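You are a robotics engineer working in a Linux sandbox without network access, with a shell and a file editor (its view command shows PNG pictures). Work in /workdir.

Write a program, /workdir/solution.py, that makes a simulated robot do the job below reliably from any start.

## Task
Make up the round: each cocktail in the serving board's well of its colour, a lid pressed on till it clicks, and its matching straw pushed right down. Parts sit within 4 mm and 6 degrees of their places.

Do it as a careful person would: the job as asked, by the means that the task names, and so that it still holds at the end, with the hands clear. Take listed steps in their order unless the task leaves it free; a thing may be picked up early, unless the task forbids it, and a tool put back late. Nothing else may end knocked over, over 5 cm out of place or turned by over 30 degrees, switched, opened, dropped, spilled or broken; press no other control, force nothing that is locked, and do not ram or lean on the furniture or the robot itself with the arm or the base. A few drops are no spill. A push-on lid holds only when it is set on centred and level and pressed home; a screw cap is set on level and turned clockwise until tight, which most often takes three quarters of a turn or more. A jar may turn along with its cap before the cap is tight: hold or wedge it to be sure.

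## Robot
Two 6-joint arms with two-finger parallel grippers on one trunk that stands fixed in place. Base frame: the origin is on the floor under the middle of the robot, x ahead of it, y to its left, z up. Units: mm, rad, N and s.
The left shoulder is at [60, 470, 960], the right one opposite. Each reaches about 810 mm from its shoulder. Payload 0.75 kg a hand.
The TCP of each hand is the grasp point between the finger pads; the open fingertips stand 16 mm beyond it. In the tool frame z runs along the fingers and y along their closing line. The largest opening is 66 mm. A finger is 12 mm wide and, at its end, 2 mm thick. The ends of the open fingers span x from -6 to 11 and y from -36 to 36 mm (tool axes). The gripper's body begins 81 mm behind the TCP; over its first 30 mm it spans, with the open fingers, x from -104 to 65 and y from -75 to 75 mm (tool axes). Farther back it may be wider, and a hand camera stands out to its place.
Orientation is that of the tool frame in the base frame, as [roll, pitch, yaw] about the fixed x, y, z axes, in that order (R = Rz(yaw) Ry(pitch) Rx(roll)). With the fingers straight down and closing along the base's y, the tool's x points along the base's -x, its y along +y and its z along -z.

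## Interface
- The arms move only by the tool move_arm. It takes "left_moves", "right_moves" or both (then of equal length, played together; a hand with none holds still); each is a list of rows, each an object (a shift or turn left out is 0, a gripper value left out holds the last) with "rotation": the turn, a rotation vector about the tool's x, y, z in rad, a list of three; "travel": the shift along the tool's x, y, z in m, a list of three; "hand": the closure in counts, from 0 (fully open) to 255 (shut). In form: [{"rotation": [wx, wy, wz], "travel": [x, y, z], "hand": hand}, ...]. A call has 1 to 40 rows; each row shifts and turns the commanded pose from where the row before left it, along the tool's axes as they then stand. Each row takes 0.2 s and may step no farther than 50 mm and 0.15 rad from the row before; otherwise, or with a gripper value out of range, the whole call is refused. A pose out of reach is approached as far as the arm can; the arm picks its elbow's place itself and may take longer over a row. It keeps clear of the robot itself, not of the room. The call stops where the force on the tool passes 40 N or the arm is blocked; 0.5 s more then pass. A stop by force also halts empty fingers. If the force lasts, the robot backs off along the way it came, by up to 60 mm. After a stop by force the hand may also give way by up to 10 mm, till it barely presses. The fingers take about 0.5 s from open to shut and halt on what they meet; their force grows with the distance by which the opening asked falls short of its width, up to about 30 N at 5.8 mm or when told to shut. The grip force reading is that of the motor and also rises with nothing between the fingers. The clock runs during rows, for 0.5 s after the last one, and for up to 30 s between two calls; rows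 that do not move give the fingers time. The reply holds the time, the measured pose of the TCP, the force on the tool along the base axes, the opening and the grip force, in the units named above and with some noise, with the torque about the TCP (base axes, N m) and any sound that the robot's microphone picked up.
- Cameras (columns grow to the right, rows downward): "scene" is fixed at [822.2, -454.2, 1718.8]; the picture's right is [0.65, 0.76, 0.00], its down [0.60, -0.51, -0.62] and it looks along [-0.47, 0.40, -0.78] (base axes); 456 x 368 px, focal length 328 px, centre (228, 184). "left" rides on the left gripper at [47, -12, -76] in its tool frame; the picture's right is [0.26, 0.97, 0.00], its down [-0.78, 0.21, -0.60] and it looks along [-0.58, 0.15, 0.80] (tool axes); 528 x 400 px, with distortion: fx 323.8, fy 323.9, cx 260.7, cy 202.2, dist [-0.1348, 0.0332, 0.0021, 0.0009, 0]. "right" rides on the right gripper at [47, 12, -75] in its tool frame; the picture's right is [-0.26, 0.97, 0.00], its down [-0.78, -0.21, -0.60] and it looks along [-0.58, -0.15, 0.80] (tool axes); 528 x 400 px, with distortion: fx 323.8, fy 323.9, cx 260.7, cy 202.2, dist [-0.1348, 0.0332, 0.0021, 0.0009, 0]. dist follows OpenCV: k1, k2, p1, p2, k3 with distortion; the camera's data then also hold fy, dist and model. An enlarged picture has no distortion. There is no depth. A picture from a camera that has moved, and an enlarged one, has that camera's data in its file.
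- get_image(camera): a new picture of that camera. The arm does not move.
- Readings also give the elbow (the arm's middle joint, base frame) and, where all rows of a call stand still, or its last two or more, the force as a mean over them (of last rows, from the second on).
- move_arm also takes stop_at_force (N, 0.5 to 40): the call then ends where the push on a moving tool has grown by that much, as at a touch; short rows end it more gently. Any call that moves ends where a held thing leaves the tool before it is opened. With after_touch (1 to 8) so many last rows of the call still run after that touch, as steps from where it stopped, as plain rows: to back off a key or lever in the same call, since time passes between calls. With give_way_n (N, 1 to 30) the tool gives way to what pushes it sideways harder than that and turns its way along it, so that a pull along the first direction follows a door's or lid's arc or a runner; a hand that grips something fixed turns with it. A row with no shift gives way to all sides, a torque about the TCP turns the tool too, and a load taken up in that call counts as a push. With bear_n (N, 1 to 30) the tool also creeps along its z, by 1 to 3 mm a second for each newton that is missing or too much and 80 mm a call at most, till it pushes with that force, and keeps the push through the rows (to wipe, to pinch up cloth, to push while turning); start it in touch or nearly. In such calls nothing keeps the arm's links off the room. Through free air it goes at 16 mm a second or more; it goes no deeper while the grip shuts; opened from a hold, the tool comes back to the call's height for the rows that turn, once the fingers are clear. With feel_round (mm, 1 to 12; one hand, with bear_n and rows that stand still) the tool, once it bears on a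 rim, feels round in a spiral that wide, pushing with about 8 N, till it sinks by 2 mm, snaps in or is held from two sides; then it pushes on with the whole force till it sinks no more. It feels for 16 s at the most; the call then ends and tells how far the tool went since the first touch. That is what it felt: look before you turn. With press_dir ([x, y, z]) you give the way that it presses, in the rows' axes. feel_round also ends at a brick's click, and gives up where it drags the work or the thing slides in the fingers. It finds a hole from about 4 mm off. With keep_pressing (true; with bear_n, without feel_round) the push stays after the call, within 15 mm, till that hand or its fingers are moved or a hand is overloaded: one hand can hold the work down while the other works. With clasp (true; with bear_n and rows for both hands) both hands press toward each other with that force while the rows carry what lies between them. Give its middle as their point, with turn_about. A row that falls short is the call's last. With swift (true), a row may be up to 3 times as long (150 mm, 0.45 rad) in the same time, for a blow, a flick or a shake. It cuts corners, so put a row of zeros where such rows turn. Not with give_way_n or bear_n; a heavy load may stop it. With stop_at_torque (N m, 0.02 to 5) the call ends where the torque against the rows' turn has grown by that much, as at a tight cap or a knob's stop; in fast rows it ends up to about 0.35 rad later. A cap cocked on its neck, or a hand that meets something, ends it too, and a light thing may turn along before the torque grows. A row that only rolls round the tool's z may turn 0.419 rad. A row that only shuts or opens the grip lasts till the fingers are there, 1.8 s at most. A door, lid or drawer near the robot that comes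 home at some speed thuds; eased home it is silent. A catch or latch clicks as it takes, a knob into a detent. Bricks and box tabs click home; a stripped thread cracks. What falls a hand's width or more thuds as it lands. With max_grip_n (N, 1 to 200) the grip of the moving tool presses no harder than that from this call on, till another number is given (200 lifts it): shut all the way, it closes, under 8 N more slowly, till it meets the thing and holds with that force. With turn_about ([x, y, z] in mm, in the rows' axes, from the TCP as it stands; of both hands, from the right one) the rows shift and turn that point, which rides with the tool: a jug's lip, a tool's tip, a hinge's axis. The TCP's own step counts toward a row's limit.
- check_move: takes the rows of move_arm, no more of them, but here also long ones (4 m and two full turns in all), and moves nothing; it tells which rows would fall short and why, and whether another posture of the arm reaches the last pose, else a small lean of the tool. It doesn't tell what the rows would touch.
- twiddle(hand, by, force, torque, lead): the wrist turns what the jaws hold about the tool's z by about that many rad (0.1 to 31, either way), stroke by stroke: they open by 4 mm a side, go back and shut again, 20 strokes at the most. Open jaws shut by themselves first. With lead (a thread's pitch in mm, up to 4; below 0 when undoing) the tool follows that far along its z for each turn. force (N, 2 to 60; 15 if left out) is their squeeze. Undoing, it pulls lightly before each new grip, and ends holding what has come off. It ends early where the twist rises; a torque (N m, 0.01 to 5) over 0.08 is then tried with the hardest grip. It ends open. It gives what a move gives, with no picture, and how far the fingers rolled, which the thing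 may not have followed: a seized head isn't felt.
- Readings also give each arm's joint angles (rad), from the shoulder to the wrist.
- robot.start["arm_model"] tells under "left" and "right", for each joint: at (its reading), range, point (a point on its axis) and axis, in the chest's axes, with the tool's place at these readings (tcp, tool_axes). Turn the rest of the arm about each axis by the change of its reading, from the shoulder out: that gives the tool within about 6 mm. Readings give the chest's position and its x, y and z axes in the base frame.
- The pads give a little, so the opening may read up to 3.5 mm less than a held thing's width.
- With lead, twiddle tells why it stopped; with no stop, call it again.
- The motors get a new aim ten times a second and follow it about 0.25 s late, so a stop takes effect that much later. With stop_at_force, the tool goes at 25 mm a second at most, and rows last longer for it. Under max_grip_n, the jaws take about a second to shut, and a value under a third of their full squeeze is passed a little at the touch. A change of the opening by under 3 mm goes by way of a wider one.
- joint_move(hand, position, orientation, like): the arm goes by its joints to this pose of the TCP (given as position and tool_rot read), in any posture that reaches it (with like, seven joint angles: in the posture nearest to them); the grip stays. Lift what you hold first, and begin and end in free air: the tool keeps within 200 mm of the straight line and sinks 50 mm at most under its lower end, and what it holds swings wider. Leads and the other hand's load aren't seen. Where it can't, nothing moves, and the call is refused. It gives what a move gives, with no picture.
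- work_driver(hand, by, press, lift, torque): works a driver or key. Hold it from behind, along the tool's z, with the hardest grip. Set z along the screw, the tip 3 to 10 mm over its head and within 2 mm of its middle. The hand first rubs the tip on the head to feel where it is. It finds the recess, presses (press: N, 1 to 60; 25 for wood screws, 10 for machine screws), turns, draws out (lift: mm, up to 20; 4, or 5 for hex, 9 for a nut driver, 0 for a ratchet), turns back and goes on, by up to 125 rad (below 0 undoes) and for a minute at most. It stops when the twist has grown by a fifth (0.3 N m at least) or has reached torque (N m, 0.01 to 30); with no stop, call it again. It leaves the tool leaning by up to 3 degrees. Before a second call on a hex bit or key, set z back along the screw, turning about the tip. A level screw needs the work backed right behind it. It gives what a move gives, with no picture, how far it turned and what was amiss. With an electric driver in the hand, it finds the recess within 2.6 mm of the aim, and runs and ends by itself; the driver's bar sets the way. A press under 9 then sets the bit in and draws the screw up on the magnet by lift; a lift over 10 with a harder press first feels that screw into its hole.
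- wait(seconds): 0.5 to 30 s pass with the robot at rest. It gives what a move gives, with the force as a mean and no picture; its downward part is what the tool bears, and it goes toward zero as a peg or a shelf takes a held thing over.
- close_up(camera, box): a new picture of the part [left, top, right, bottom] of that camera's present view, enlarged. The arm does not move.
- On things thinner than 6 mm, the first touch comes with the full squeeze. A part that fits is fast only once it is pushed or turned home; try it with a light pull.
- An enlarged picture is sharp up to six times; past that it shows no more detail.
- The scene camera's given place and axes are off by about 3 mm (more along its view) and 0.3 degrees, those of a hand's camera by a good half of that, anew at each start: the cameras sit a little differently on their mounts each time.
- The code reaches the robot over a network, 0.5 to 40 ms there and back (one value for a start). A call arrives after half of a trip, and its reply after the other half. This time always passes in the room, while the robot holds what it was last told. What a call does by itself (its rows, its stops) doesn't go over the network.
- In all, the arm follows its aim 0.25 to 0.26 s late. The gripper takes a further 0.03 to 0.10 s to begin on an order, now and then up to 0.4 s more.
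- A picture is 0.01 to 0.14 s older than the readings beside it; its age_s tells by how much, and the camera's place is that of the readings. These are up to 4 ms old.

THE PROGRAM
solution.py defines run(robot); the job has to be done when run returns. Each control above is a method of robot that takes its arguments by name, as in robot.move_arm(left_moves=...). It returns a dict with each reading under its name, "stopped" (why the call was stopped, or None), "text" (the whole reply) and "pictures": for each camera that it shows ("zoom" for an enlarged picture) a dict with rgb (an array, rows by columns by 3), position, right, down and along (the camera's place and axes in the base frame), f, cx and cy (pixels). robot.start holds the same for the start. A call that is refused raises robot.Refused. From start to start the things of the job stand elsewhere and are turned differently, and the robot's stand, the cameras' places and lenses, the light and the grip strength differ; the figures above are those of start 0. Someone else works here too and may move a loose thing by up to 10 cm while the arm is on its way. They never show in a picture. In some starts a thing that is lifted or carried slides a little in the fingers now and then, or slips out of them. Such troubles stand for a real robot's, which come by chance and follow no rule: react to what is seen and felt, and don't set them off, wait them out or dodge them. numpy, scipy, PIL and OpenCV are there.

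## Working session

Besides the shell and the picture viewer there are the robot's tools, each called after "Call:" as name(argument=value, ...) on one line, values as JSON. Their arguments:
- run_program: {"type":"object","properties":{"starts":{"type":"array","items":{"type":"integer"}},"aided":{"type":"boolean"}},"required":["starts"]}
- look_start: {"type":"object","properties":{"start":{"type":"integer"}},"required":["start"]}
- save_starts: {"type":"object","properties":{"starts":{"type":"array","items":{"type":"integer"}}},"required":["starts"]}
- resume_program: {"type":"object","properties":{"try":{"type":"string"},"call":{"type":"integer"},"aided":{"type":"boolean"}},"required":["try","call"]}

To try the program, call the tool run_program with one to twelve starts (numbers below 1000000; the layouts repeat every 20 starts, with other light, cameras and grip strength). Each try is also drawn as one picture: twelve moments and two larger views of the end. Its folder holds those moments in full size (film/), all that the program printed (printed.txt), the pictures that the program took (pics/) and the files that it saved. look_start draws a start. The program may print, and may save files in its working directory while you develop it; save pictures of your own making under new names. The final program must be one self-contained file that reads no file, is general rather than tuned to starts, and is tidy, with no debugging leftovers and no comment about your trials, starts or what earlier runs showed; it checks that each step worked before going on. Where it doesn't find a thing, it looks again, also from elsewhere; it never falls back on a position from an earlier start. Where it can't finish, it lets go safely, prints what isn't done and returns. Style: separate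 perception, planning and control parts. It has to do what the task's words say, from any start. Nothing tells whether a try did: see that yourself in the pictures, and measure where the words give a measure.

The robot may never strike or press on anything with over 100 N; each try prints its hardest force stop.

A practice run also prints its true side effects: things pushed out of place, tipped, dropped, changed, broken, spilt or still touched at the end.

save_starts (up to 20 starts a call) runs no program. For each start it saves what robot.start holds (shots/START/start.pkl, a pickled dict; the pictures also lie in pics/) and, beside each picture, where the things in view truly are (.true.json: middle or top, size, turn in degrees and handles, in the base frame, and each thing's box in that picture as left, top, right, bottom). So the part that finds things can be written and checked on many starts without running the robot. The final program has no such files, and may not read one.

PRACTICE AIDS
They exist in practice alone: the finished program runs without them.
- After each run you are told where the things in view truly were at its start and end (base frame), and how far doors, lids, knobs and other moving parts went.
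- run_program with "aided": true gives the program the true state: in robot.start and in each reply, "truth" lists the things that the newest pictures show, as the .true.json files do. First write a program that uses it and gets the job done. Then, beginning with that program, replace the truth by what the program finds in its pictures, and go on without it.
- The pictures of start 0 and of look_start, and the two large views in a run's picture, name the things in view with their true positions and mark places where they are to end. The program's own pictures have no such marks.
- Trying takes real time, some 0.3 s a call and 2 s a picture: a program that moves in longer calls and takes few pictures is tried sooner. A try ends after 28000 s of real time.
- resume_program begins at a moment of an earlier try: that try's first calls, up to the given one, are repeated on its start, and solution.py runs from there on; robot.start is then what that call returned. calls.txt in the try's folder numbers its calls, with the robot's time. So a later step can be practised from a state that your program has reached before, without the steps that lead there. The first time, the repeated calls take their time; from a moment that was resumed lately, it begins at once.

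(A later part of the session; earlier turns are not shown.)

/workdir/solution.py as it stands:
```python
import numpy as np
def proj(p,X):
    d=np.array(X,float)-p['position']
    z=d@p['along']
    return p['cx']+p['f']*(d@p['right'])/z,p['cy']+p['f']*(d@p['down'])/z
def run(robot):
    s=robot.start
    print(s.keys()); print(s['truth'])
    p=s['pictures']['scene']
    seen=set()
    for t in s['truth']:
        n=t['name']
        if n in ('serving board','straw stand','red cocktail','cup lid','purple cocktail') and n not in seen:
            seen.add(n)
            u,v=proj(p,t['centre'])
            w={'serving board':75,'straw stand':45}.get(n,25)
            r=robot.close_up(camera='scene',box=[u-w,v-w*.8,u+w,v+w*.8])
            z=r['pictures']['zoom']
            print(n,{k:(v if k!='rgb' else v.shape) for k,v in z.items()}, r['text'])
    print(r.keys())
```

Call:
run_program(starts=[4], aided=true)

```text
start 4: the program crashed; ended at 0 s after 5 calls; force stops 0; side effects: none; picture: runs/003_start4/film.png
truly, at the start (base frame, mm): serving board middle [467.0, -49.0, 864.0], turned -97.0 degrees; teal cocktail middle [463.0, -281.0, 889.0], turned -104.0 degrees; teal straw middle [464.0, 395.0, 926.0], turned -96.0 degrees; yellow cocktail middle [389.0, -409.0, 889.0], turned 78.0 degrees; yellow straw middle [397.0, 402.0, 926.0], turned -96.0 degrees; red cocktail middle [508.0, -384.0, 889.0], turned -46.0 degrees; red straw middle [498.0, 392.0, 926.0], turned -96.0 degrees; purple cocktail middle [367.0, -307.0, 889.0], turned 83.0 degrees; purple straw middle [430.0, 399.0, 926.0], turned -96.0 degrees; cup lid middle [392.0, 186.0, 862.0], turned -89.0 degrees; cup lid middle [389.0, 297.0, 862.0], turned -102.0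 degrees; cup lid middle [559.0, 199.0, 862.0], turned -100.0 degrees; cup lid middle [510.0, 297.0, 862.0], turned -88.0 degrees; straw stand middle [447.0, 397.0, 870.0], turned -6.0 degrees; plastic cup middle [615.0, -60.0, 887.0], turned 30.0 degrees; jigger middle [640.0, 170.0, 894.0], turned -90.0 degrees
truly, at the end (base frame, mm): serving board middle [467.0, -49.0, 864.0], turned -97.0 degrees; teal cocktail middle [463.0, -281.0, 889.0], turned -104.0 degrees; teal straw middle [464.0, 395.0, 926.0], turned -96.0 degrees; yellow cocktail middle [389.0, -409.0, 889.0], turned 78.0 degrees; yellow straw middle [397.0, 402.0, 926.0], turned -96.0 degrees; red cocktail middle [508.0, -384.0, 889.0], turned -46.0 degrees; red straw middle [498.0, 392.0, 926.0], turned -96.0 degrees; purple cocktail middle [367.0, -307.0, 889.0], turned 83.0 degrees; purple straw middle [430.0, 399.0, 926.0], turned -96.0 degrees; cup lid middle [392.0, 186.0, 862.0], turned -89.0 degrees; cup lid middle [389.0, 297.0, 862.0], turned -102.0 degrees; cup lid middle [559.0, 199.0, 862.0], turned -100.0 degrees; cup lid middle [510.0, 297.0, 862.0], turned -88.0 degrees; straw stand middle [447.0, 397.0, 870.0], turned -6.0 degrees; plastic cup middle [615.0, -60.0, 887.0], turned 30.0 degrees; jigger middle [640.0, 170.0, 894.0], turned -90.0 degrees
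8.0, 68.0, 24.0], 'yaw': -100.0, 'tilt': 0, 'foot_top_z': [850.0, 874.0]}, {'name': 'cup lid', 'centre': [510.0, 297.0, 862.0], 'size': [68.0, 68.0, 24.0], 'yaw': -88.0, 'tilt': 0, 'foot_top_z': [850.0, 874.0]}, {'name': 'straw stand', 'centre': [447.0, 397.0, 870.0], 'size': [144.0, 44.0, 40.0], 'yaw': -6.0, 'tilt': 0, 'foot_top_z': [850.0, 890.0]}, {'name': 'plastic cup', 'centre': [615.0, -60.0, 887.0], 'size': [76.0, 76.0, 74.0], 'yaw': 30.0, 'tilt': 0, 'foot_top_z': [850.0, 924.0]}, {'name': 'jigger', 'centre': [640.0, 170.0, 894.0], 'size': [44.0, 42.0, 88.0], 'yaw': -90.0, 'tilt': 0, 'foot_top_z': [850.0, 938.0]}]
serving board {'position': array([ 914.2,  604. , 1484.5]), 'right': array([-0.7133,  0.7009,  0.    ]), 'down': array([ 0.3866,  0.3934, -0.8341]), 'along': array([-0.5847, -0.595 , -0.5515]), 'f': 1358.0, 'cx': 417.7, 'cy': 63.9, 'age_s': 0.044, 'rgb': (368, 456, 3)} 3.04 times; it has an f, cx and cy of its own
red cocktail {'position': array([ 914.2,  604. , 1484.5]), 'right': array([-0.7133,  0.7009,  0.    ]), 'down': array([ 0.3866,  0.3934, -0.8341]), 'along': array([-0.5847, -0.595 , -0.5515]), 'f': 4073.9, 'cx': 1649.8, 'cy': 357.3, 'age_s': 0.041, 'rgb': (368, 456, 3)} 9.12 times; it has an f, cx and cy of its own
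purple cocktail {'position': array([ 914.2,  604. , 1484.5]), 'right': array([-0.7133,  0.7009,  0.    ]), 'down': array([ 0.3866,  0.3934, -0.8341]), 'along': array([-0.5847, -0.595 , -0.5515]), 'f': 4073.9, 'cx': 1077.1, 'cy': 434.8, 'age_s': 0.047, 'rgb': (368, 456, 3)} 9.12 times; it has an f, cx and cy of its own
cup lid {'position': array([ 914.2,  604. , 1484.5]), 'right': array([-0.7133,  0.7009,  0.    ]), 'down': array([ 0.3866,  0.3934, -0.8341]), 'along': array([-0.5847, -0.595 , -0.5515]), 'f': 4073.9, 'cx': -133.2, 'cy': -510.0, 'age_s': 0.044, 'rgb': (368, 456, 3)} 9.12 times; it has an f, cx and cy of its own
Traceback (most recent call last):
  File "solution.py", line 17, in run
    r=robot.close_up(camera='scene',box=[u-w,v-w*.8,u+w,v+w*.8])
Refused: 372.1949708132894 is not a number from 0 to 368
```

```bash
cd /workdir; ls -R runs/003_start4; cat runs/003_start4/calls.txt; cat > dev/mont.py <<'E'
import sys, cv2, numpy as np
out=sys.argv[1]; n=int(sys.argv[2]); fs=sys.argv[3:]
ims=[cv2.imread(f) for f in fs]
H=max(i.shape[0] for i in ims); W=max(i.shape[1] for i in ims)
o=np.zeros((H*((len(ims)+n-1)//n),W*n,3),np.uint8)
for k,(i,f) in enumerate(zip(ims,fs)):
    i=i.copy(); cv2.putText(i,f.split('/')[-1][:-4],(3,14),0,0.45,(0,255,255),1)
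    o[k//n*H:k//n*H+i.shape[0],k%n*W:k%n*W+i.shape[1]]=i
cv2.imwrite(out,o)
E
python3 dev/mont.py view/a.png 2 runs/003_start4/pics/*zoom*.png
```

```text
runs/003_start4:
calls.txt
film
film.png
pics
printed.txt
solution.py

runs/003_start4/film:
00_0s.png
01_0s.png
02_0s.png
03_0s.png
04_0s.png
05_0s.png
06_0s.png
07_0s.png
08_0s.png
09_0s.png
10_0s.png
11_0s.png

runs/003_start4/pics:
000_left.json
000_left.png
000_right.json
000_right.png
000_scene.json
000_scene.png
001_zoom.json
001_zoom.png
002_zoom.json
002_zoom.png
003_zoom.json
003_zoom.png
004_zoom.json
004_zoom.png
1 0.1 s close_up
2 0.1 s close_up
3 0.1 s close_up
4 0.1 s close_up
```

View /workdir/view/a.png

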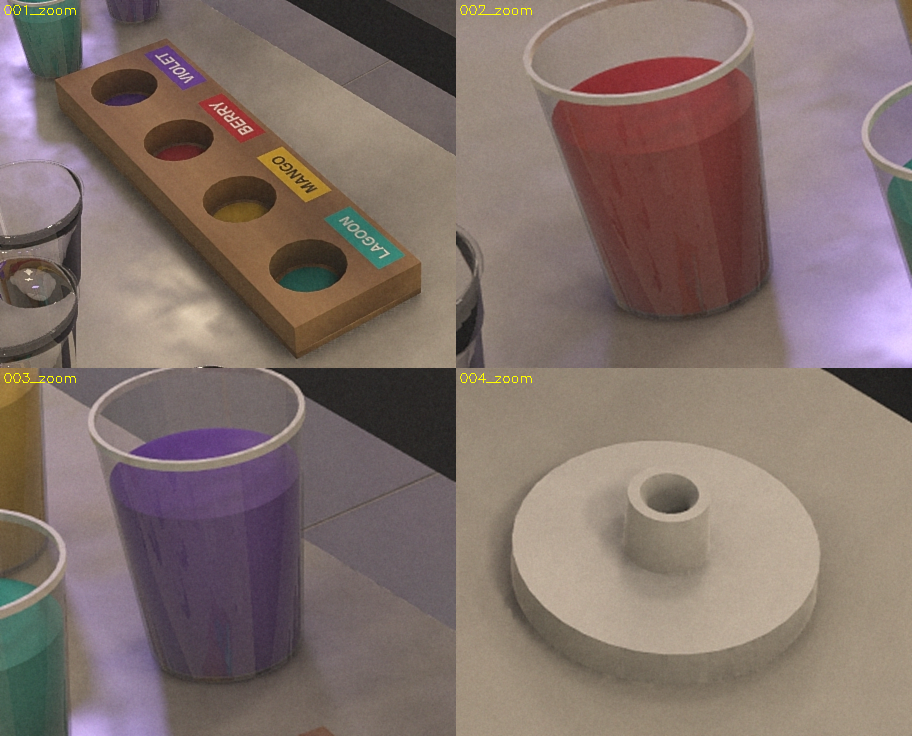

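```bash
cd /workdir; cat > dev/reach.py <<'E'
import json, numpy as np, pickle
for s in range(20):
    T=[]
    for c in ('scene','left','right'):
        T+=json.load(open(f'shots/{s}/pics/000_{c}.true.json'))['things']
    b=[t for t in T if t['name']=='serving board'][0]
    a=np.radians(b['yaw']); u=np.array([np.cos(a),np.sin(a)]); v=np.array([-u[1],u[0]])
    W=[np.array(b['centre'][:2])+u*k+v*13 for k in (126,42,-42,-126)]
    L=np.array([60,470]);R=np.array([60,-470])
    lids={tuple(t['centre'][:2]) for t in T if t['name']=='cup lid'}
    cups={tuple(t['centre'][:2]) for t in T if 'cocktail' in t['name']}
    st={tuple(t['centre'][:2]) for t in T if t['name'].endswith(' straw')}
    f=lambda P,S:sorted(int(np.linalg.norm(np.array(p)-S)) for p in P)
    print(s,'wellsL',[int(np.linalg.norm(w-L)) for w in W],'R',[int(np.linalg.norm(w-R)) for w in W],'lidsL',f(lids,L),'lidR',f(lids,R)[0],'cups',f(cups,R),'straws',f(st,L))
d=pickle.load(open('shots/0/start.pkl','rb'))
m=d['arm_model']['left']
P=np.array(m['point']);print(np.linalg.norm(np.diff(np.vstack([P,m['tcp']]),axis=0),axis=1))
E
python3 dev/reach.py
```

```text
0 wellsL [727, 658, 593, 533] R [553, 607, 667, 732] lidsL [345, 388, 489, 521] lidR 773 cups [341, 406, 466, 492] straws [353, 381, 408, 436]
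1 wellsL [822, 752, 686, 624] R [491, 538, 593, 655] lidsL [362, 498, 503, 580] lidR 702 cups [357, 362, 458, 461] straws [324, 352, 382, 412]
2 wellsL [636, 566, 499, 439] R [523, 589, 659, 732] lidsL [224, 286, 365, 405] lidR 793 cups [324, 329, 367, 443] straws [231, 265, 298, 332]
3 wellsL [702, 634, 570, 513] R [531, 591, 656, 725] lidsL [306, 360, 419, 464] lidR 732 cups [336, 370, 393, 466] straws [301, 335, 369, 403]
4 wellsL [761, 698, 640, 588] R [500, 561, 627, 697] lidsL [371, 436, 482, 567] lidR 735 cups [334, 347, 445, 456] straws [343, 376, 410, 444]
5 wellsL [772, 704, 639, 580] R [523, 575, 634, 698] lidsL [359, 430, 477, 542] lidR 749 cups [360, 370, 470, 502] straws [347, 380, 414, 448]
6 wellsL [713, 640, 571, 506] R [451, 513, 580, 651] lidsL [274, 356, 379, 459] lidR 713 cups [254, 299, 316, 373] straws [218, 252, 286, 320]
7 wellsL [680, 609, 542, 480] R [496, 559, 627, 699] lidsL [328, 410, 416, 500] lidR 792 cups [290, 384, 423, 541] straws [300, 330, 360, 390]
8 wellsL [740, 666, 594, 525] R [451, 506, 569, 636] lidsL [263, 348, 356, 431] lidR 705 cups [259, 333, 391, 400] straws [201, 232, 264, 297]
9 wellsL [692, 625, 562, 506] R [540, 601, 666, 736] lidsL [321, 376, 427, 512] lidR 555 cups [318, 353, 409, 462] straws [306, 339, 371, 403]
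10 wellsL [748, 678, 611, 549] R [491, 546, 608, 675] lidsL [308, 376, 440, 482] lidR 744 cups [295, 385, 391, 422] straws [362, 396, 430, 464]
11 wellsL [730, 655, 583, 515] R [449, 506, 569, 638] lidsL [318, 397, 453, 477] lidR 583 cups [259, 273, 354, 402] straws [238, 272, 306, 340]
12 wellsL [734, 666, 601, 541] R [553, 606, 665, 730] lidsL [351, 398, 467, 533] lidR 765 cups [369, 414, 476, 516] straws [371, 404, 437, 470]
13 wellsL [715, 642, 571, 505] R [447, 508, 574, 645] lidsL [277, 367, 372, 444] lidR 694 cups [242, 292, 367, 394] straws [223, 256, 290, 324]
14 wellsL [816, 744, 674, 609] R [418, 469, 528, 593] lidsL [375, 454, 480, 531] lidR 640 cups [276, 288, 388, 408] straws [363, 397, 430, 464]
15 wellsL [712, 641, 574, 511] R [413, 480, 553, 628] lidsL [299, 365, 405, 425] lidR 684 cups [259, 280, 362, 371] straws [277, 304, 332, 361]
16 wellsL [632, 560, 493, 431] R [533, 597, 666, 738] lidsL [244, 299, 356, 372] lidR 759 cups [269, 320, 388, 391] straws [285, 319, 354, 387]
17 wellsL [760, 685, 613, 544] R [414, 470, 534, 603] lidsL [328, 407, 410, 498] lidR 663 cups [259, 273, 351, 371] straws [301, 331, 361, 393]
18 wellsL [650, 581, 515, 456] R [443, 517, 593, 672] lidsL [262, 328, 360, 413] lidR 755 cups [210, 320, 360, 517] straws [211, 238, 268, 298]
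19 wellsL [767, 691, 616, 543] R [412, 464, 524, 590] lidsL [321, 389, 419, 490] lidR 655 cups [233, 284, 328, 388] straws [219, 252, 287, 320]
[ 48.           0.         305.81880256 199.97262313 100.01249922
 104.71322744  95.01015735]
```

```bash
cd /workdir; cat > dev/explib.py <<'E'
import numpy as np, pickle, math, time
from scipy.spatial.transform import Rotation as Rot
def rpy(v): return Rot.from_euler('xyz',v).as_matrix()
def hand_rot(az,tilt):
    """fingers lean outward by tilt toward azimuth az"""
    R0=np.diag([-1.,1,-1])
    return Rot.from_euler('z',az).as_matrix()@Rot.from_euler('y',-tilt).as_matrix()@R0
def proj(p,X):
    d=np.array(X,float)-p['position']
    z=d@p['along']
    return p['cx']+p['f']*(d@p['right'])/z,p['cy']+p['f']*(d@p['down'])/z
LOG=[]
class Arm:
    def __init__(s,robot,side):
        s.r=robot;s.side=side;s.last=robot.start
        s.p=np.array(s.last[side+'_position'],float);s.R=rpy(s.last[side+'_tool_rot']);s.hand=0
        s.sh=np.array([60,470 if side=='left' else -470,960.])
    def az(s,p): return math.atan2(p[1]-s.sh[1],p[0]-s.sh[0])
    def go(s,p=None,R=None,hand=None,step=35,rstep=.12,rest=1,tag='',**kw):
        p=s.p if p is None else np.array(p,float);R=s.R if R is None else R
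        if hand is not None:s.hand=hand
        w=Rot.from_matrix(s.R.T@R).as_rotvec()
        n=max(1,math.ceil(np.linalg.norm(p-s.p)/step),math.ceil(np.linalg.norm(w)/rstep))
        rows=[];Rc=s.R
        for i in range(n):
            rows.append(dict(rotation=(w/n).tolist(),travel=(Rc.T@(p-s.p)/n/1000).tolist(),hand=s.hand))
            Rc=Rc@Rot.from_rotvec(w/n).as_matrix()
        rows+=[dict(hand=s.hand)]*rest
        r=s.r.move_arm(**{s.side+'_moves':rows},**kw)
        s.p=p;s.R=R;s.last=r
        pm=np.array(r[s.side+'_position']);Rm=rpy(r[s.side+'_tool_rot'])
        print(f"{tag} t{r['clock']:.1f} cmd{np.round(p,1)} d{np.round(pm-p,1)} dr{np.round(np.degrees(Rot.from_matrix(Rm@R.T).as_rotvec()),1)} F{r[s.side+'_ft_force']} gap{r[s.side+'_finger_gap']} {r['stopped'] or ''}")
        LOG.append(dict(kind='move',tag=tag,side=s.side,p=p,R=R,r=r))
        return r
    def pic(s,tag=''):
        r=s.r.get_image(camera=s.side)
        LOG.append(dict(kind='pic',tag=tag,side=s.side,p=s.p,R=s.R,r=r,last=s.last))
        return r
def zoom(robot,X,half,tag='',cam='scene',p=None):
    p=p or robot.start['pictures']['scene']
    u,v=proj(p,X);H,W=p['rgb'].shape[:2];h=half*H/W
    u=min(max(u,half),W-half);v=min(max(v,h),H-h)
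    r=robot.close_up(camera=cam,box=[float(u-half),float(v-h),float(u+half),float(v+h)])
    LOG.append(dict(kind='zoom',tag=tag,r=r));return r
def save(robot): pickle.dump(dict(start=robot.start,log=LOG),open('log.pkl','wb'))
def thing(r,n): return [t for t in r['truth'] if t['name']==n]
E
cat dev/explib.py - > solution.py <<'E'
def run(robot):
    s=robot.start
    b=np.array(thing(s,'serving board')[0]['centre'])
    zoom(robot,b,75,'board')
    zoom(robot,thing(s,'straw stand')[0]['centre']+np.array([0,0,40]),40,'stand')
    A=Arm(robot,'right');L=Arm(robot,'left')
    for i in range(2): r=A.go(tag='noop')
    print(r.keys(),r['text'],r['pictures'].keys())
    L.go([300,450,1150],hand_rot(0,0),tag='L')
    zoom(robot,L.p+[0,0,40],45,'grip')
    p=b+[-50,-100,200]
    A.go(p,hand_rot(A.az(p),.3),tag='a');A.pic()
    for d in ([10,0,0],[10,0,0],[-10,0,0],[-10,0,0],[0,0,-10],[0,0,-10],[0,0,10],[0,0,10],[2,0,0],[2,0,0],[2,0,0],[0,2,0],[0,2,0],[0,2,0]):
        A.go(A.p+d,tag=str(d))
    for off,t in (([-20,-60,150],.6),([-20,-60,110],.8),([0,0,120],.8),([0,60,120],.9),([0,110,120],1.0),([0,-130,120],.6),([-60,-130,160],0.),([0,-130,100],.8)):
        p=b+off
        A.go(p,hand_rot(A.az(p),t),tag='b');r=A.pic()
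    print(r.keys(),r['text'])
    zoom(robot,A.p+[0,0,20],45,'grip')
    A.go(hand=255,rest=4);A.pic();zoom(robot,A.p+[0,0,20],45,'grip')
    save(robot)
E
```

```text
(no output)
```

Call:
run_program(starts=[5], aided=true)

```text
start 5: the program ran to its end; ended at 36 s after 42 calls; force stops 0; side effects: none; picture: runs/004_start5/film.png
truly, at the start (base frame, mm): serving board middle [477.0, -46.0, 864.0], turned -90.0 degrees; teal cocktail middle [524.0, -276.0, 889.0], turned -93.0 degrees; teal straw middle [473.0, 435.0, 926.0], turned -86.0 degrees; yellow cocktail middle [430.0, -497.0, 889.0], turned 59.0 degrees; yellow straw middle [405.0, 431.0, 926.0], turned -86.0 degrees; red cocktail middle [520.0, -372.0, 889.0], turned -14.0 degrees; red straw middle [507.0, 438.0, 926.0], turned -86.0 degrees; purple cocktail middle [380.0, -305.0, 889.0], turned 33.0 degrees; purple straw middle [439.0, 433.0, 926.0], turned -86.0 degrees; cup lid middle [395.0, 200.0, 862.0], turned -106.0 degrees; cup lid middle [395.0, 339.0, 862.0], turned -73.0 degrees; cup lid middle [520.0, 183.0, 862.0], turned -74.0 degrees; cup lid middle [510.0, 311.0, 862.0], turned -27.0 degrees; coaster middle [630.0, -470.0, 853.0], turned -90.0 degrees; straw stand middle [456.0, 434.0, 870.0], turned 4.0 degrees; jigger middle [640.0, 170.0, 894.0], turned -90.0 degrees
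truly, at the end (base frame, mm): serving board middle [477.0, -46.0, 864.0], turned -90.0 degrees; teal cocktail middle [524.0, -276.0, 889.0], turned -93.0 degrees; teal straw middle [473.0, 435.0, 926.0], turned -86.0 degrees; yellow cocktail middle [430.0, -497.0, 889.0], turned 59.0 degrees; yellow straw middle [405.0, 431.0, 926.0], turned -86.0 degrees; red cocktail middle [520.0, -372.0, 889.0], turned -14.0 degrees; red straw middle [507.0, 438.0, 926.0], turned -86.0 degrees; purple cocktail middle [380.0, -305.0, 889.0], turned 33.0 degrees; purple straw middle [439.0, 433.0, 926.0], turned -86.0 degrees; cup lid middle [395.0, 200.0, 862.0], turned -106.0 degrees; cup lid middle [395.0, 339.0, 862.0], turned -73.0 degrees; cup lid middle [520.0, 183.0, 862.0], turned -74.0 degrees; cup lid middle [510.0, 311.0, 862.0], turned -27.0 degrees; plastic cup middle [615.0, -60.0, 887.0], turned 30.0 degrees; plastic cup middle [680.0, -200.0, 887.0], turned -90.0 degrees; plastic cup middle [625.0, -330.0, 887.0], turned 110.0 degrees
46. 1064.] d[-2.2  1.7 -5.7] dr[-1.4  0.2 -0. ] F[-5.8, -4.8, -3.7] gap66.0 
[10, 0, 0] t9.6 cmd[ 437. -146. 1064.] d[-1.8  0.2 -6.6] dr[-1.5  0.1 -0.2] F[-6.4, -4.7, -4.0] gap66.0 
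[10, 0, 0] t10.5 cmd[ 447. -146. 1064.] d[-1.8  0.2 -6.2] dr[-1.5  0.1 -0.2] F[-7.3, -5.5, -3.1] gap66.0 
[-10, 0, 0] t11.4 cmd[ 437. -146. 1064.] d[  2.1   0.8 -14.5] dr[-2.2  1.1 -0.1] F[8.4, 7.2, 2.9] gap66.0 
[-10, 0, 0] t12.3 cmd[ 427. -146. 1064.] d[  1.6   0.7 -13.5] dr[-2.1  1.1 -0.1] F[7.6, 6.3, 2.7] gap66.0 
[0, 0, -10] t13.3 cmd[ 427. -146. 1054.] d[  1.4   0.7 -13.4] dr[-2.1  1.1 -0.1] F[8.0, 7.1, 1.7] gap66.0 
[0, 0, -10] t14.2 cmd[ 427. -146. 1044.] d[  1.1   0.4 -14. ] dr[-2.1  1.1 -0.1] F[7.9, 5.6, 3.2] gap66.0 
[0, 0, 10] t15.1 cmd[ 427. -146. 1054.] d[  0.2  -0.5 -19.5] dr[-2.3  1.3 -0.2] F[1.4, 2.0, -3.3] gap66.0 
[0, 0, 10] t16.1 cmd[ 427. -146. 1064.] d[  0.   -0.1 -17.5] dr[-2.3  1.3 -0.3] F[1.3, 1.0, -3.4] gap66.0 
[2, 0, 0] t17.0 cmd[ 429. -146. 1064.] d[ -1.1   0.6 -14.9] dr[-2.   1.  -0.2] F[-1.1, 0.2, -3.4] gap66.0 
[2, 0, 0] t17.9 cmd[ 431. -146. 1064.] d[ -1.   -0.2 -11.3] dr[-1.8  0.6 -0.2] F[-2.5, -2.0, -2.7] gap66.0 
[2, 0, 0] t18.8 cmd[ 433. -146. 1064.] d[-0.8 -1.  -9.2] dr[-1.7  0.3 -0.1] F[-2.1, -1.8, -1.5] gap66.0 
[0, 2, 0] t19.8 cmd[ 433. -144. 1064.] d[-0.5 -2.4 -7.9] dr[-1.6  0.2 -0.1] F[-5.4, -4.3, -3.5] gap66.0 
[0, 2, 0] t20.7 cmd[ 433. -142. 1064.] d[ 0.7 -3.  -6.5] dr[-1.3 -0.  -0.1] F[-6.0, -5.3, -3.5] gap66.0 
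[0, 2, 0] t21.6 cmd[ 433. -140. 1064.] d[ 0.1 -2.4 -6.4] dr[-1.3  0.  -0. ] F[-5.9, -5.1, -3.9] gap66.0 
b t22.9 cmd[ 457. -106. 1014.] d[  2.   -1.1 -17.6] dr[-2.   0.9 -0.2] F[5.6, 4.5, -1.3] gap66.0 
b t24.1 cmd[ 457. -106.  974.] d[  0.5  -1.3 -15.8] dr[-2.1  1.   0.2] F[5.8, 5.3, -0.7] gap66.0 
b t25.2 cmd[477. -46. 984.] d[ 0.6 -6.9 -9.8] dr[-1.5  0.1 -0.2] F[-4.8, -5.0, -0.8] gap66.0 
b t26.4 cmd[477.  14. 984.] d[-0.7 -4.9 -9.2] dr[-2.   0.4 -0. ] F[-5.6, -5.5, 0.2] gap66.0 
b t27.6 cmd[477.  64. 984.] d[ -1.1  -3.3 -11.2] dr[-2.   0.3  0. ] F[-3.9, -6.2, 1.2] gap66.0 
b t29.7 cmd[ 477. -176.  984.] d[  1.6  -1.7 -13. ] dr[-1.5  0.5 -0.1] F[5.4, 4.8, -1.5] gap66.0 
b t31.7 cmd[ 417. -176. 1024.] d[-0.7 -2.2 -4.3] dr[-1.3 -0.  -0.2] F[-6.1, -5.1, -2.5] gap66.0 
b t33.9 cmd[ 477. -176.  964.] d[  0.4  -2.7 -12.8] dr[-1.9  0.9  0.1] F[6.5, 4.2, -0.7] gap66.0 
dict_keys(['stopped', 'text', 'taken', 'truth', 'pictures']) taken
 t35.8 cmd[ 477. -176.  964.] d[  0.4  -2.7 -13. ] dr[-1.8  0.6  0.2] F[5.2, 4.0, -1.5] gap0.0
```

```bash
cd /workdir; D=runs/004_start5; head -c 2500 $D/printed.txt; ls $D $D/pics | grep -v json | tr '\n' ' '; python3 dev/mont.py view/a.png 3 $D/pics/*zoom*.png;  python3 dev/mont.py view/b.png 3 $(ls $D/pics/*right*.png | tail -n 9)
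```

```text
noop t1.0 cmd[ 355.1 -681.4 1057.5] d[0. 0. 0.] dr[0. 0. 0.] F[0.0, -0.5, 0.3] gap66.0 
noop t1.9 cmd[ 355.1 -681.4 1057.5] d[0. 0. 0.] dr[0. 0. 0.] F[0.4, 0.4, 0.3] gap66.0 
dict_keys(['stopped', 'text', 'clock', 'left_position', 'left_tool_rot', 'left_ft_force', 'left_mean force', 'left_moment', 'left_finger_gap', 'left_grip_force', 'left_joint angles', 'left_elbow', 'right_position', 'right_tool_rot', 'right_ft_force', 'right_mean force', 'right_moment', 'right_finger_gap', 'right_grip_force', 'right_joint angles', 'right_elbow', "right joints allow a turn about the tool's z of", 'chest position', 'chest axes', 'truth', 'pictures']) clock: 1.9
left_position: [261.0, 125.6, 1102.2]
left_tool_rot: [3.13, -0.007, 3.14]
left_ft_force: [-2.2, 2.9, -2.0]
left_mean force: [-1.82, 3.02, -2.92]
left_moment: [-0.15, -0.1, 0.0]
left_finger_gap: 66.0
left_grip_force: 0.0
left_joint angles: [1.042, 0.161, 0.0, 1.225, 0.0, 1.77, 1.04]
left_elbow: [114.0, 378.1, 1246.8]
right_position: [355.1, -681.4, 1057.5]
right_tool_rot: [3.124, -0.022, 3.14]
right_ft_force: [0.4, 0.4, 0.3]
right_mean force: [0.91, -0.45, 0.89]
right_moment: [0.09, 0.06, -0.01]
right_finger_gap: 66.0
right_grip_force: 0.0
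right_joint angles: [-0.621, 0.031, 0.0, 1.543, 0.0, 1.597, -0.62]
right_elbow: [115.8, -509.9, 1258.1]
right joints allow a turn about the tool's z of: [3.665, -2.443]
chest position: [-0.1, 0.1, 960.0]
chest axes: [[1.0, 0.0, 0.0], [0.0, 1.0, 0.0], [0.0, 0.0, 1.0]] dict_keys([])
L t4.7 cmd[ 300.  450. 1150.] d[-0.2 -1.7 -4.3] dr[-0.7  0.8 -0.1] F[0.7, -0.5, -2.9] gap66.0 
a t8.6 cmd[ 427. -146. 1064.] d[-2.2  1.7 -5.7] dr[-1.4  0.2 -0. ] F[-5.8, -4.8, -3.7] gap66.0 
[10, 0, 0] t9.6 cmd[ 437. -146. 1064.] d[-1.8  0.2 -6.6] dr[-1.5  0.1 -0.2] F[-6.4, -4.7, -4.0] gap66.0 
[10, 0, 0] t10.5 cmd[ 447. -146. 1064.] d[-1.8  0.2 -6.2] dr[-1.5  0.1 -0.2] F[-7.3, -5.5, -3.1] gap66.0 
[-10, 0, 0] t11.4 cmd[ 437. -146. 1064.] d[  2.1   0.8 -14.5] dr[-2.2  1.1 -0.1] F[8.4, 7.2, 2.9] gap66.0 
[-10, 0, 0] t12.3 cmd[ 427. -146. 1064.] d[  1.6   0.7 -13.5] dr[-2.1  1.1 -0.1] F[7.6, 6.3, 2.7] gap66.0 
[0, 0, -10] t13.3 cmd[ 427. -146. 1054.] d[  1.4   0.7 -13.4] dr[-2.1  1.1 -0.1] F[8.0, 7.1, 1.7] gap66.0 
[0, 0, -10] t14.2 cmd[ 427. -146. 1044.] d[  1.1   0.4 -14. ] dr[-2.1  1.1 -0.1] F[7.9, 5.6, 3.2] gap66.0 
[0, 0, 10] t15.1 cmd[ 427. -146. 1054.] d[  0.2  -0.5 -19.5] dr[-2.3  1.3 -0.2] F[1.4, 2.0, -3.3] gap66.0 
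[0, 0, 10] t16.1 cmd[ 427. -146. 1064.] d[  0.   -0.1 -17.5] dr[-2.3  1.3 -0.3] Fruns/004_start5: calls.txt film film.png log.pkl pics printed.txt solution.py  runs/004_start5/pics: 000_left.png 000_right.png 000_scene.png 001_zoom.png 002_zoom.png 006_zoom.png 009_right.png 027_right.png 029_right.png 032_right.png 034_right.png 036_right.png 038_right.png 041_right.png 043_right.png 044_zoom.png 046_right.png 047_zoom.png 
```

View /workdir/view/a.png

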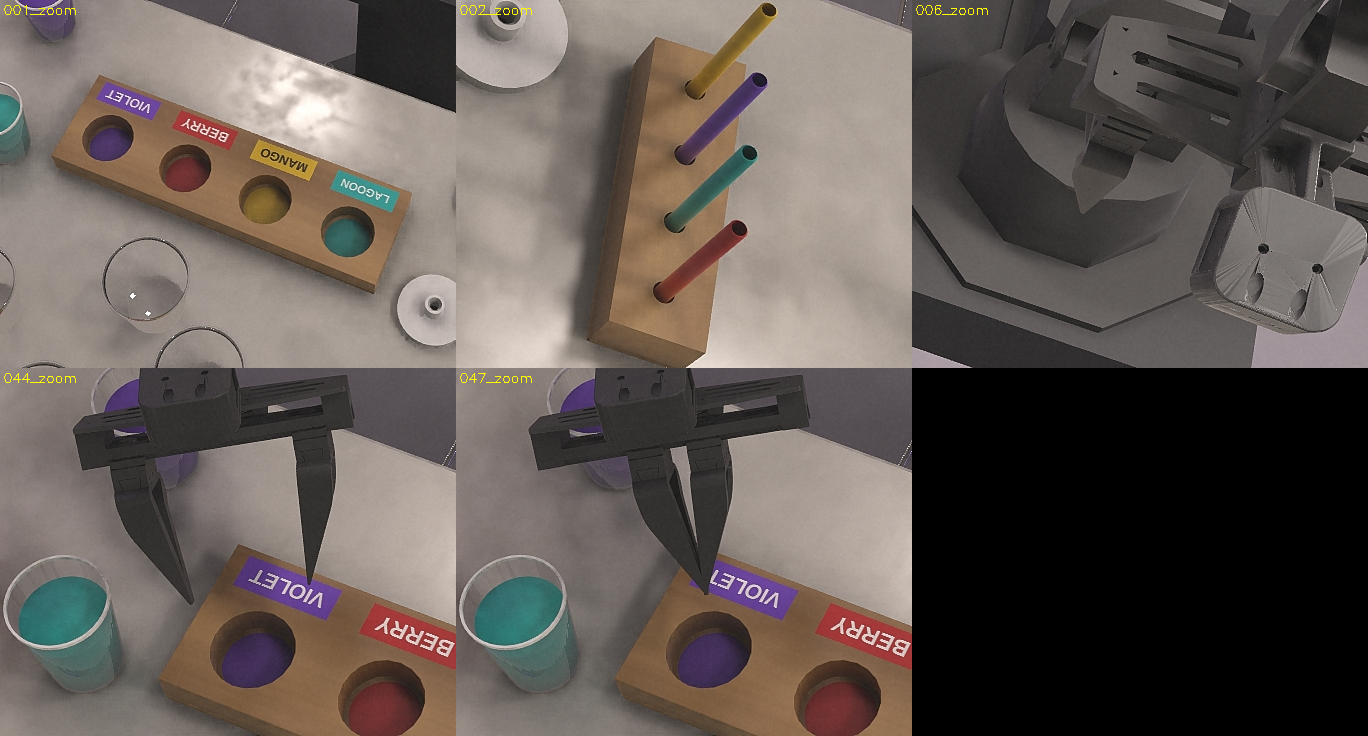

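View /workdir/view/b.png

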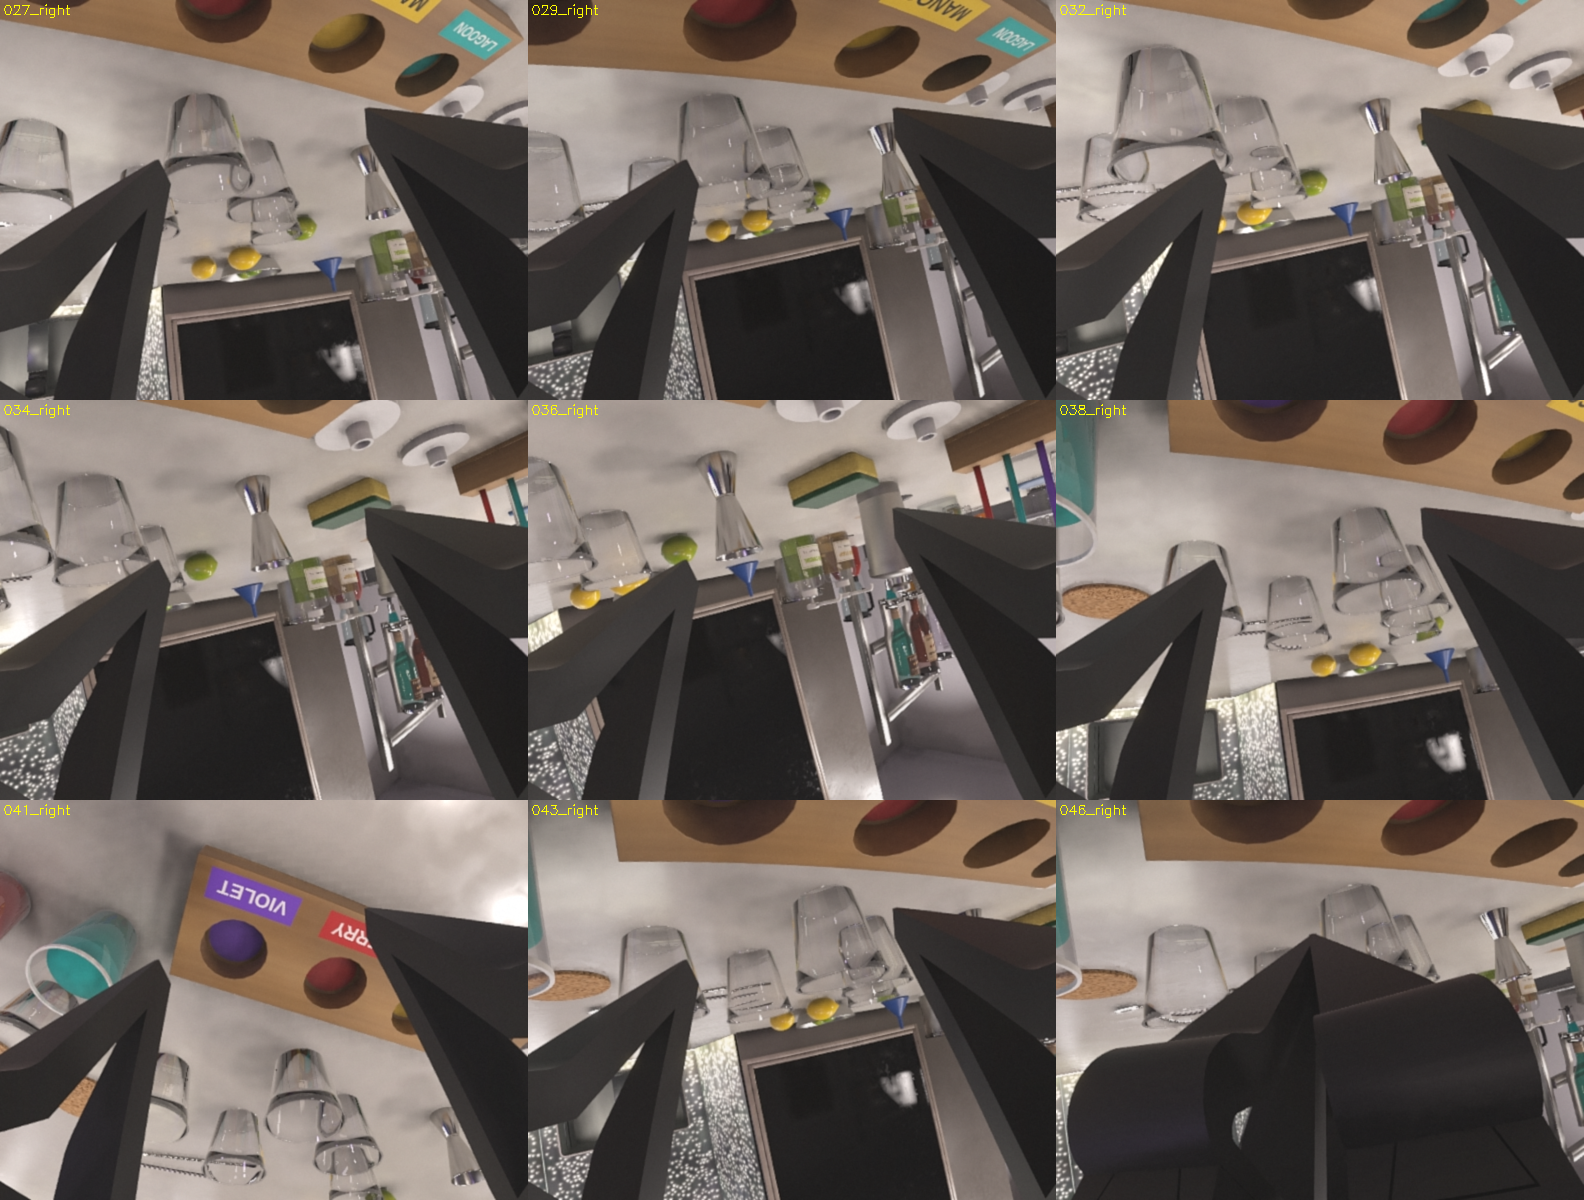

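```bash
cd /workdir; cat > dev/rect.py <<'E'
import pickle, numpy as np, cv2
L=pickle.load(open('runs/004_start5/log.pkl','rb'))
z=[e for e in L['log'] if e['kind']=='zoom'][0]['r']['pictures']['zoom']
def proj(p,X):
    d=X-p['position']; zz=d@p['along']
    return np.stack([p['cx']+p['f']*(d@p['right'])/zz,p['cy']+p['f']*(d@p['down'])/zz],-1)
S=4
u,v=np.meshgrid(np.arange(-190,190,1/S),np.arange(-70,70,1/S))
X=np.stack([477+v,-46-u,878+0*u],-1)
m=proj(z,X).astype(np.float32)
im=cv2.remap(z['rgb'],m[...,0]-.5,m[...,1]-.5,cv2.INTER_CUBIC)
cv2.imwrite('view/a.png',im[...,::-1])
lab=cv2.cvtColor(im,cv2.COLOR_RGB2LAB).astype(float)
def edges(line,coord,n):
    g=np.linalg.norm(np.gradient(cv2.GaussianBlur(line[None],(0,0),1.5)[0],axis=0),axis=1)
    from scipy.signal import find_peaks
    pk,_=find_peaks(g,height=n,distance=6);return np.round(coord[pk],2)
U=u[0];V=v[:,0]
for vv in (-41,-23,13,12,14): 
    i=np.argmin(abs(V-vv));print('v',vv,edges(lab[i-2:i+3].mean(0),U,1.3))
for uu in (-153,-126,-69,-42,15,42,99,126):
    i=np.argmin(abs(U-uu));print('u',uu,edges(lab[:,i-2:i+3].mean(1),V,1.3))
E
python3 dev/rect.py
```

```text
v -41 [-175.5  -172.   -161.75 -155.75 -153.75 -152.25 -150.25 -148.25 -146.25
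 -144.   -140.75 -138.75 -137.25 -134.75 -131.25 -129.75 -128.25 -126.75
 -124.   -122.5  -121.   -119.5  -116.75 -115.25 -113.5  -110.5  -107.5
 -105.25 -103.75  -97.25  -75.25  -73.75  -69.5   -67.5   -66.    -64.5
  -62.5   -60.    -58.25  -56.    -54.25  -52.75  -49.25  -47.25  -45.5
  -43.75  -41.    -39.5   -37.75  -36.    -33.25  -30.75  -29.25  -27.75
  -25.75  -23.75  -21.25  -19.25  -17.5   -12.5   -11.     11.25   17.
   18.75   21.     23.5    25.25   27.5    29.25   31.25   33.25   36.
   39.25   41.     44.25   46.5    49.5    51.75   54.5    56.75   59.
   60.75   62.25   64.25   66.     75.5    97.5   105.    107.    108.5
  110.75  114.5   116.5   118.25  120.75  124.75  126.75  129.    131.75
  133.75  135.75  137.5   139.5   142.75  144.75  147.    149.    151.25
  153.    161.5   171.    172.5 ]
v -23 [-182.   -176.75 -174.5  -172.5   172.5 ]
v 13 [-174.75 -173.25 -171.75 -156.   -154.5  -153.   -150.   -138.   -110.75
 -107.5  -105.5   -70.    -68.5   -67.    -53.25  -26.5   -24.75  -23.25
  -21.75  -19.    -17.25   16.25   17.75   19.25   57.75   63.     67.25
   69.    102.5   104.    105.5   142.25  149.5   152.25  153.75  155.5
  171.25]
v 12 [-182.75 -174.75 -173.25 -156.25 -154.5  -150.   -138.   -111.   -107.75
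 -105.   -103.5   -70.    -68.5   -67.    -26.75  -23.25  -21.5   -18.5
  -17.     16.     17.75   19.25   57.75   63.5    67.75   69.25  102.25
  103.75  105.25  142.    145.5   150.5   152.25  153.75  155.5   171.25]
v 14 [-173.25 -155.75 -154.   -152.5  -139.   -111.   -109.25 -107.75 -105.75
  -69.75  -68.    -26.5   -24.75  -21.75  -19.25   16.25   18.     19.75
   58.     61.     62.75   67.25  102.5   104.25  105.75  142.5   145.75
  152.    153.5   155.25  171.5 ]
u -153 [-56.   -54.5  -51.75 -45.75 -44.25 -42.75 -41.   -39.5  -38.   -36.5
 -35.   -29.25  -5.25  -1.75   3.    13.    16.75  19.25  44.25  45.75
  51.75  53.25  58.25  62.25]
u -126 [-57.5  -56.   -54.5  -51.75 -44.5  -43.   -41.25 -39.   -37.5  -36.
 -29.   -21.75 -20.25 -18.75 -11.25  -7.25  -5.25  30.5   32.    42.75
  44.5   51.75  53.5   55.75  59.    61.    65.25]
u -69 [-56.75 -55.25 -53.75 -51.   -43.   -36.   -30.   -28.5   -4.    -2.
   0.75   4.5    7.5    9.5   11.5   13.5   38.5   44.75  46.5   52.25
  54.    60.    64.5 ]
u -42 [-68.25 -57.25 -55.25 -51.   -49.5  -45.25 -43.5  -40.5  -37.   -35.
 -30.   -28.5  -27.   -21.75 -20.   -18.5  -10.75  -6.75  -4.25  30.25
  31.75  45.    52.25  54.    57.25  59.75]
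u 15 [-55.   -53.25 -50.25 -28.    43.75  45.25  47.    55.    58.    65.25]
u 42 [-54.75 -53.25 -50.   -44.75 -42.25 -40.25 -38.25 -35.75 -34.   -32.25
 -27.75 -21.25 -19.5  -17.75 -10.5   -6.5   24.75  32.25  44.    45.5
  47.    53.    54.5   60.75  63.25]
u 99 [-54.25 -49.5  -27.5   45.75  47.25  51.    54.75  57.25  60.  ]
u 126 [-54.25 -49.25 -44.   -42.5  -38.75 -36.25 -34.5  -32.75 -27.5  -20.
 -18.5  -17.    -6.25  -4.5   31.    32.5   34.    46.    55.25  57.
  67.25]
```

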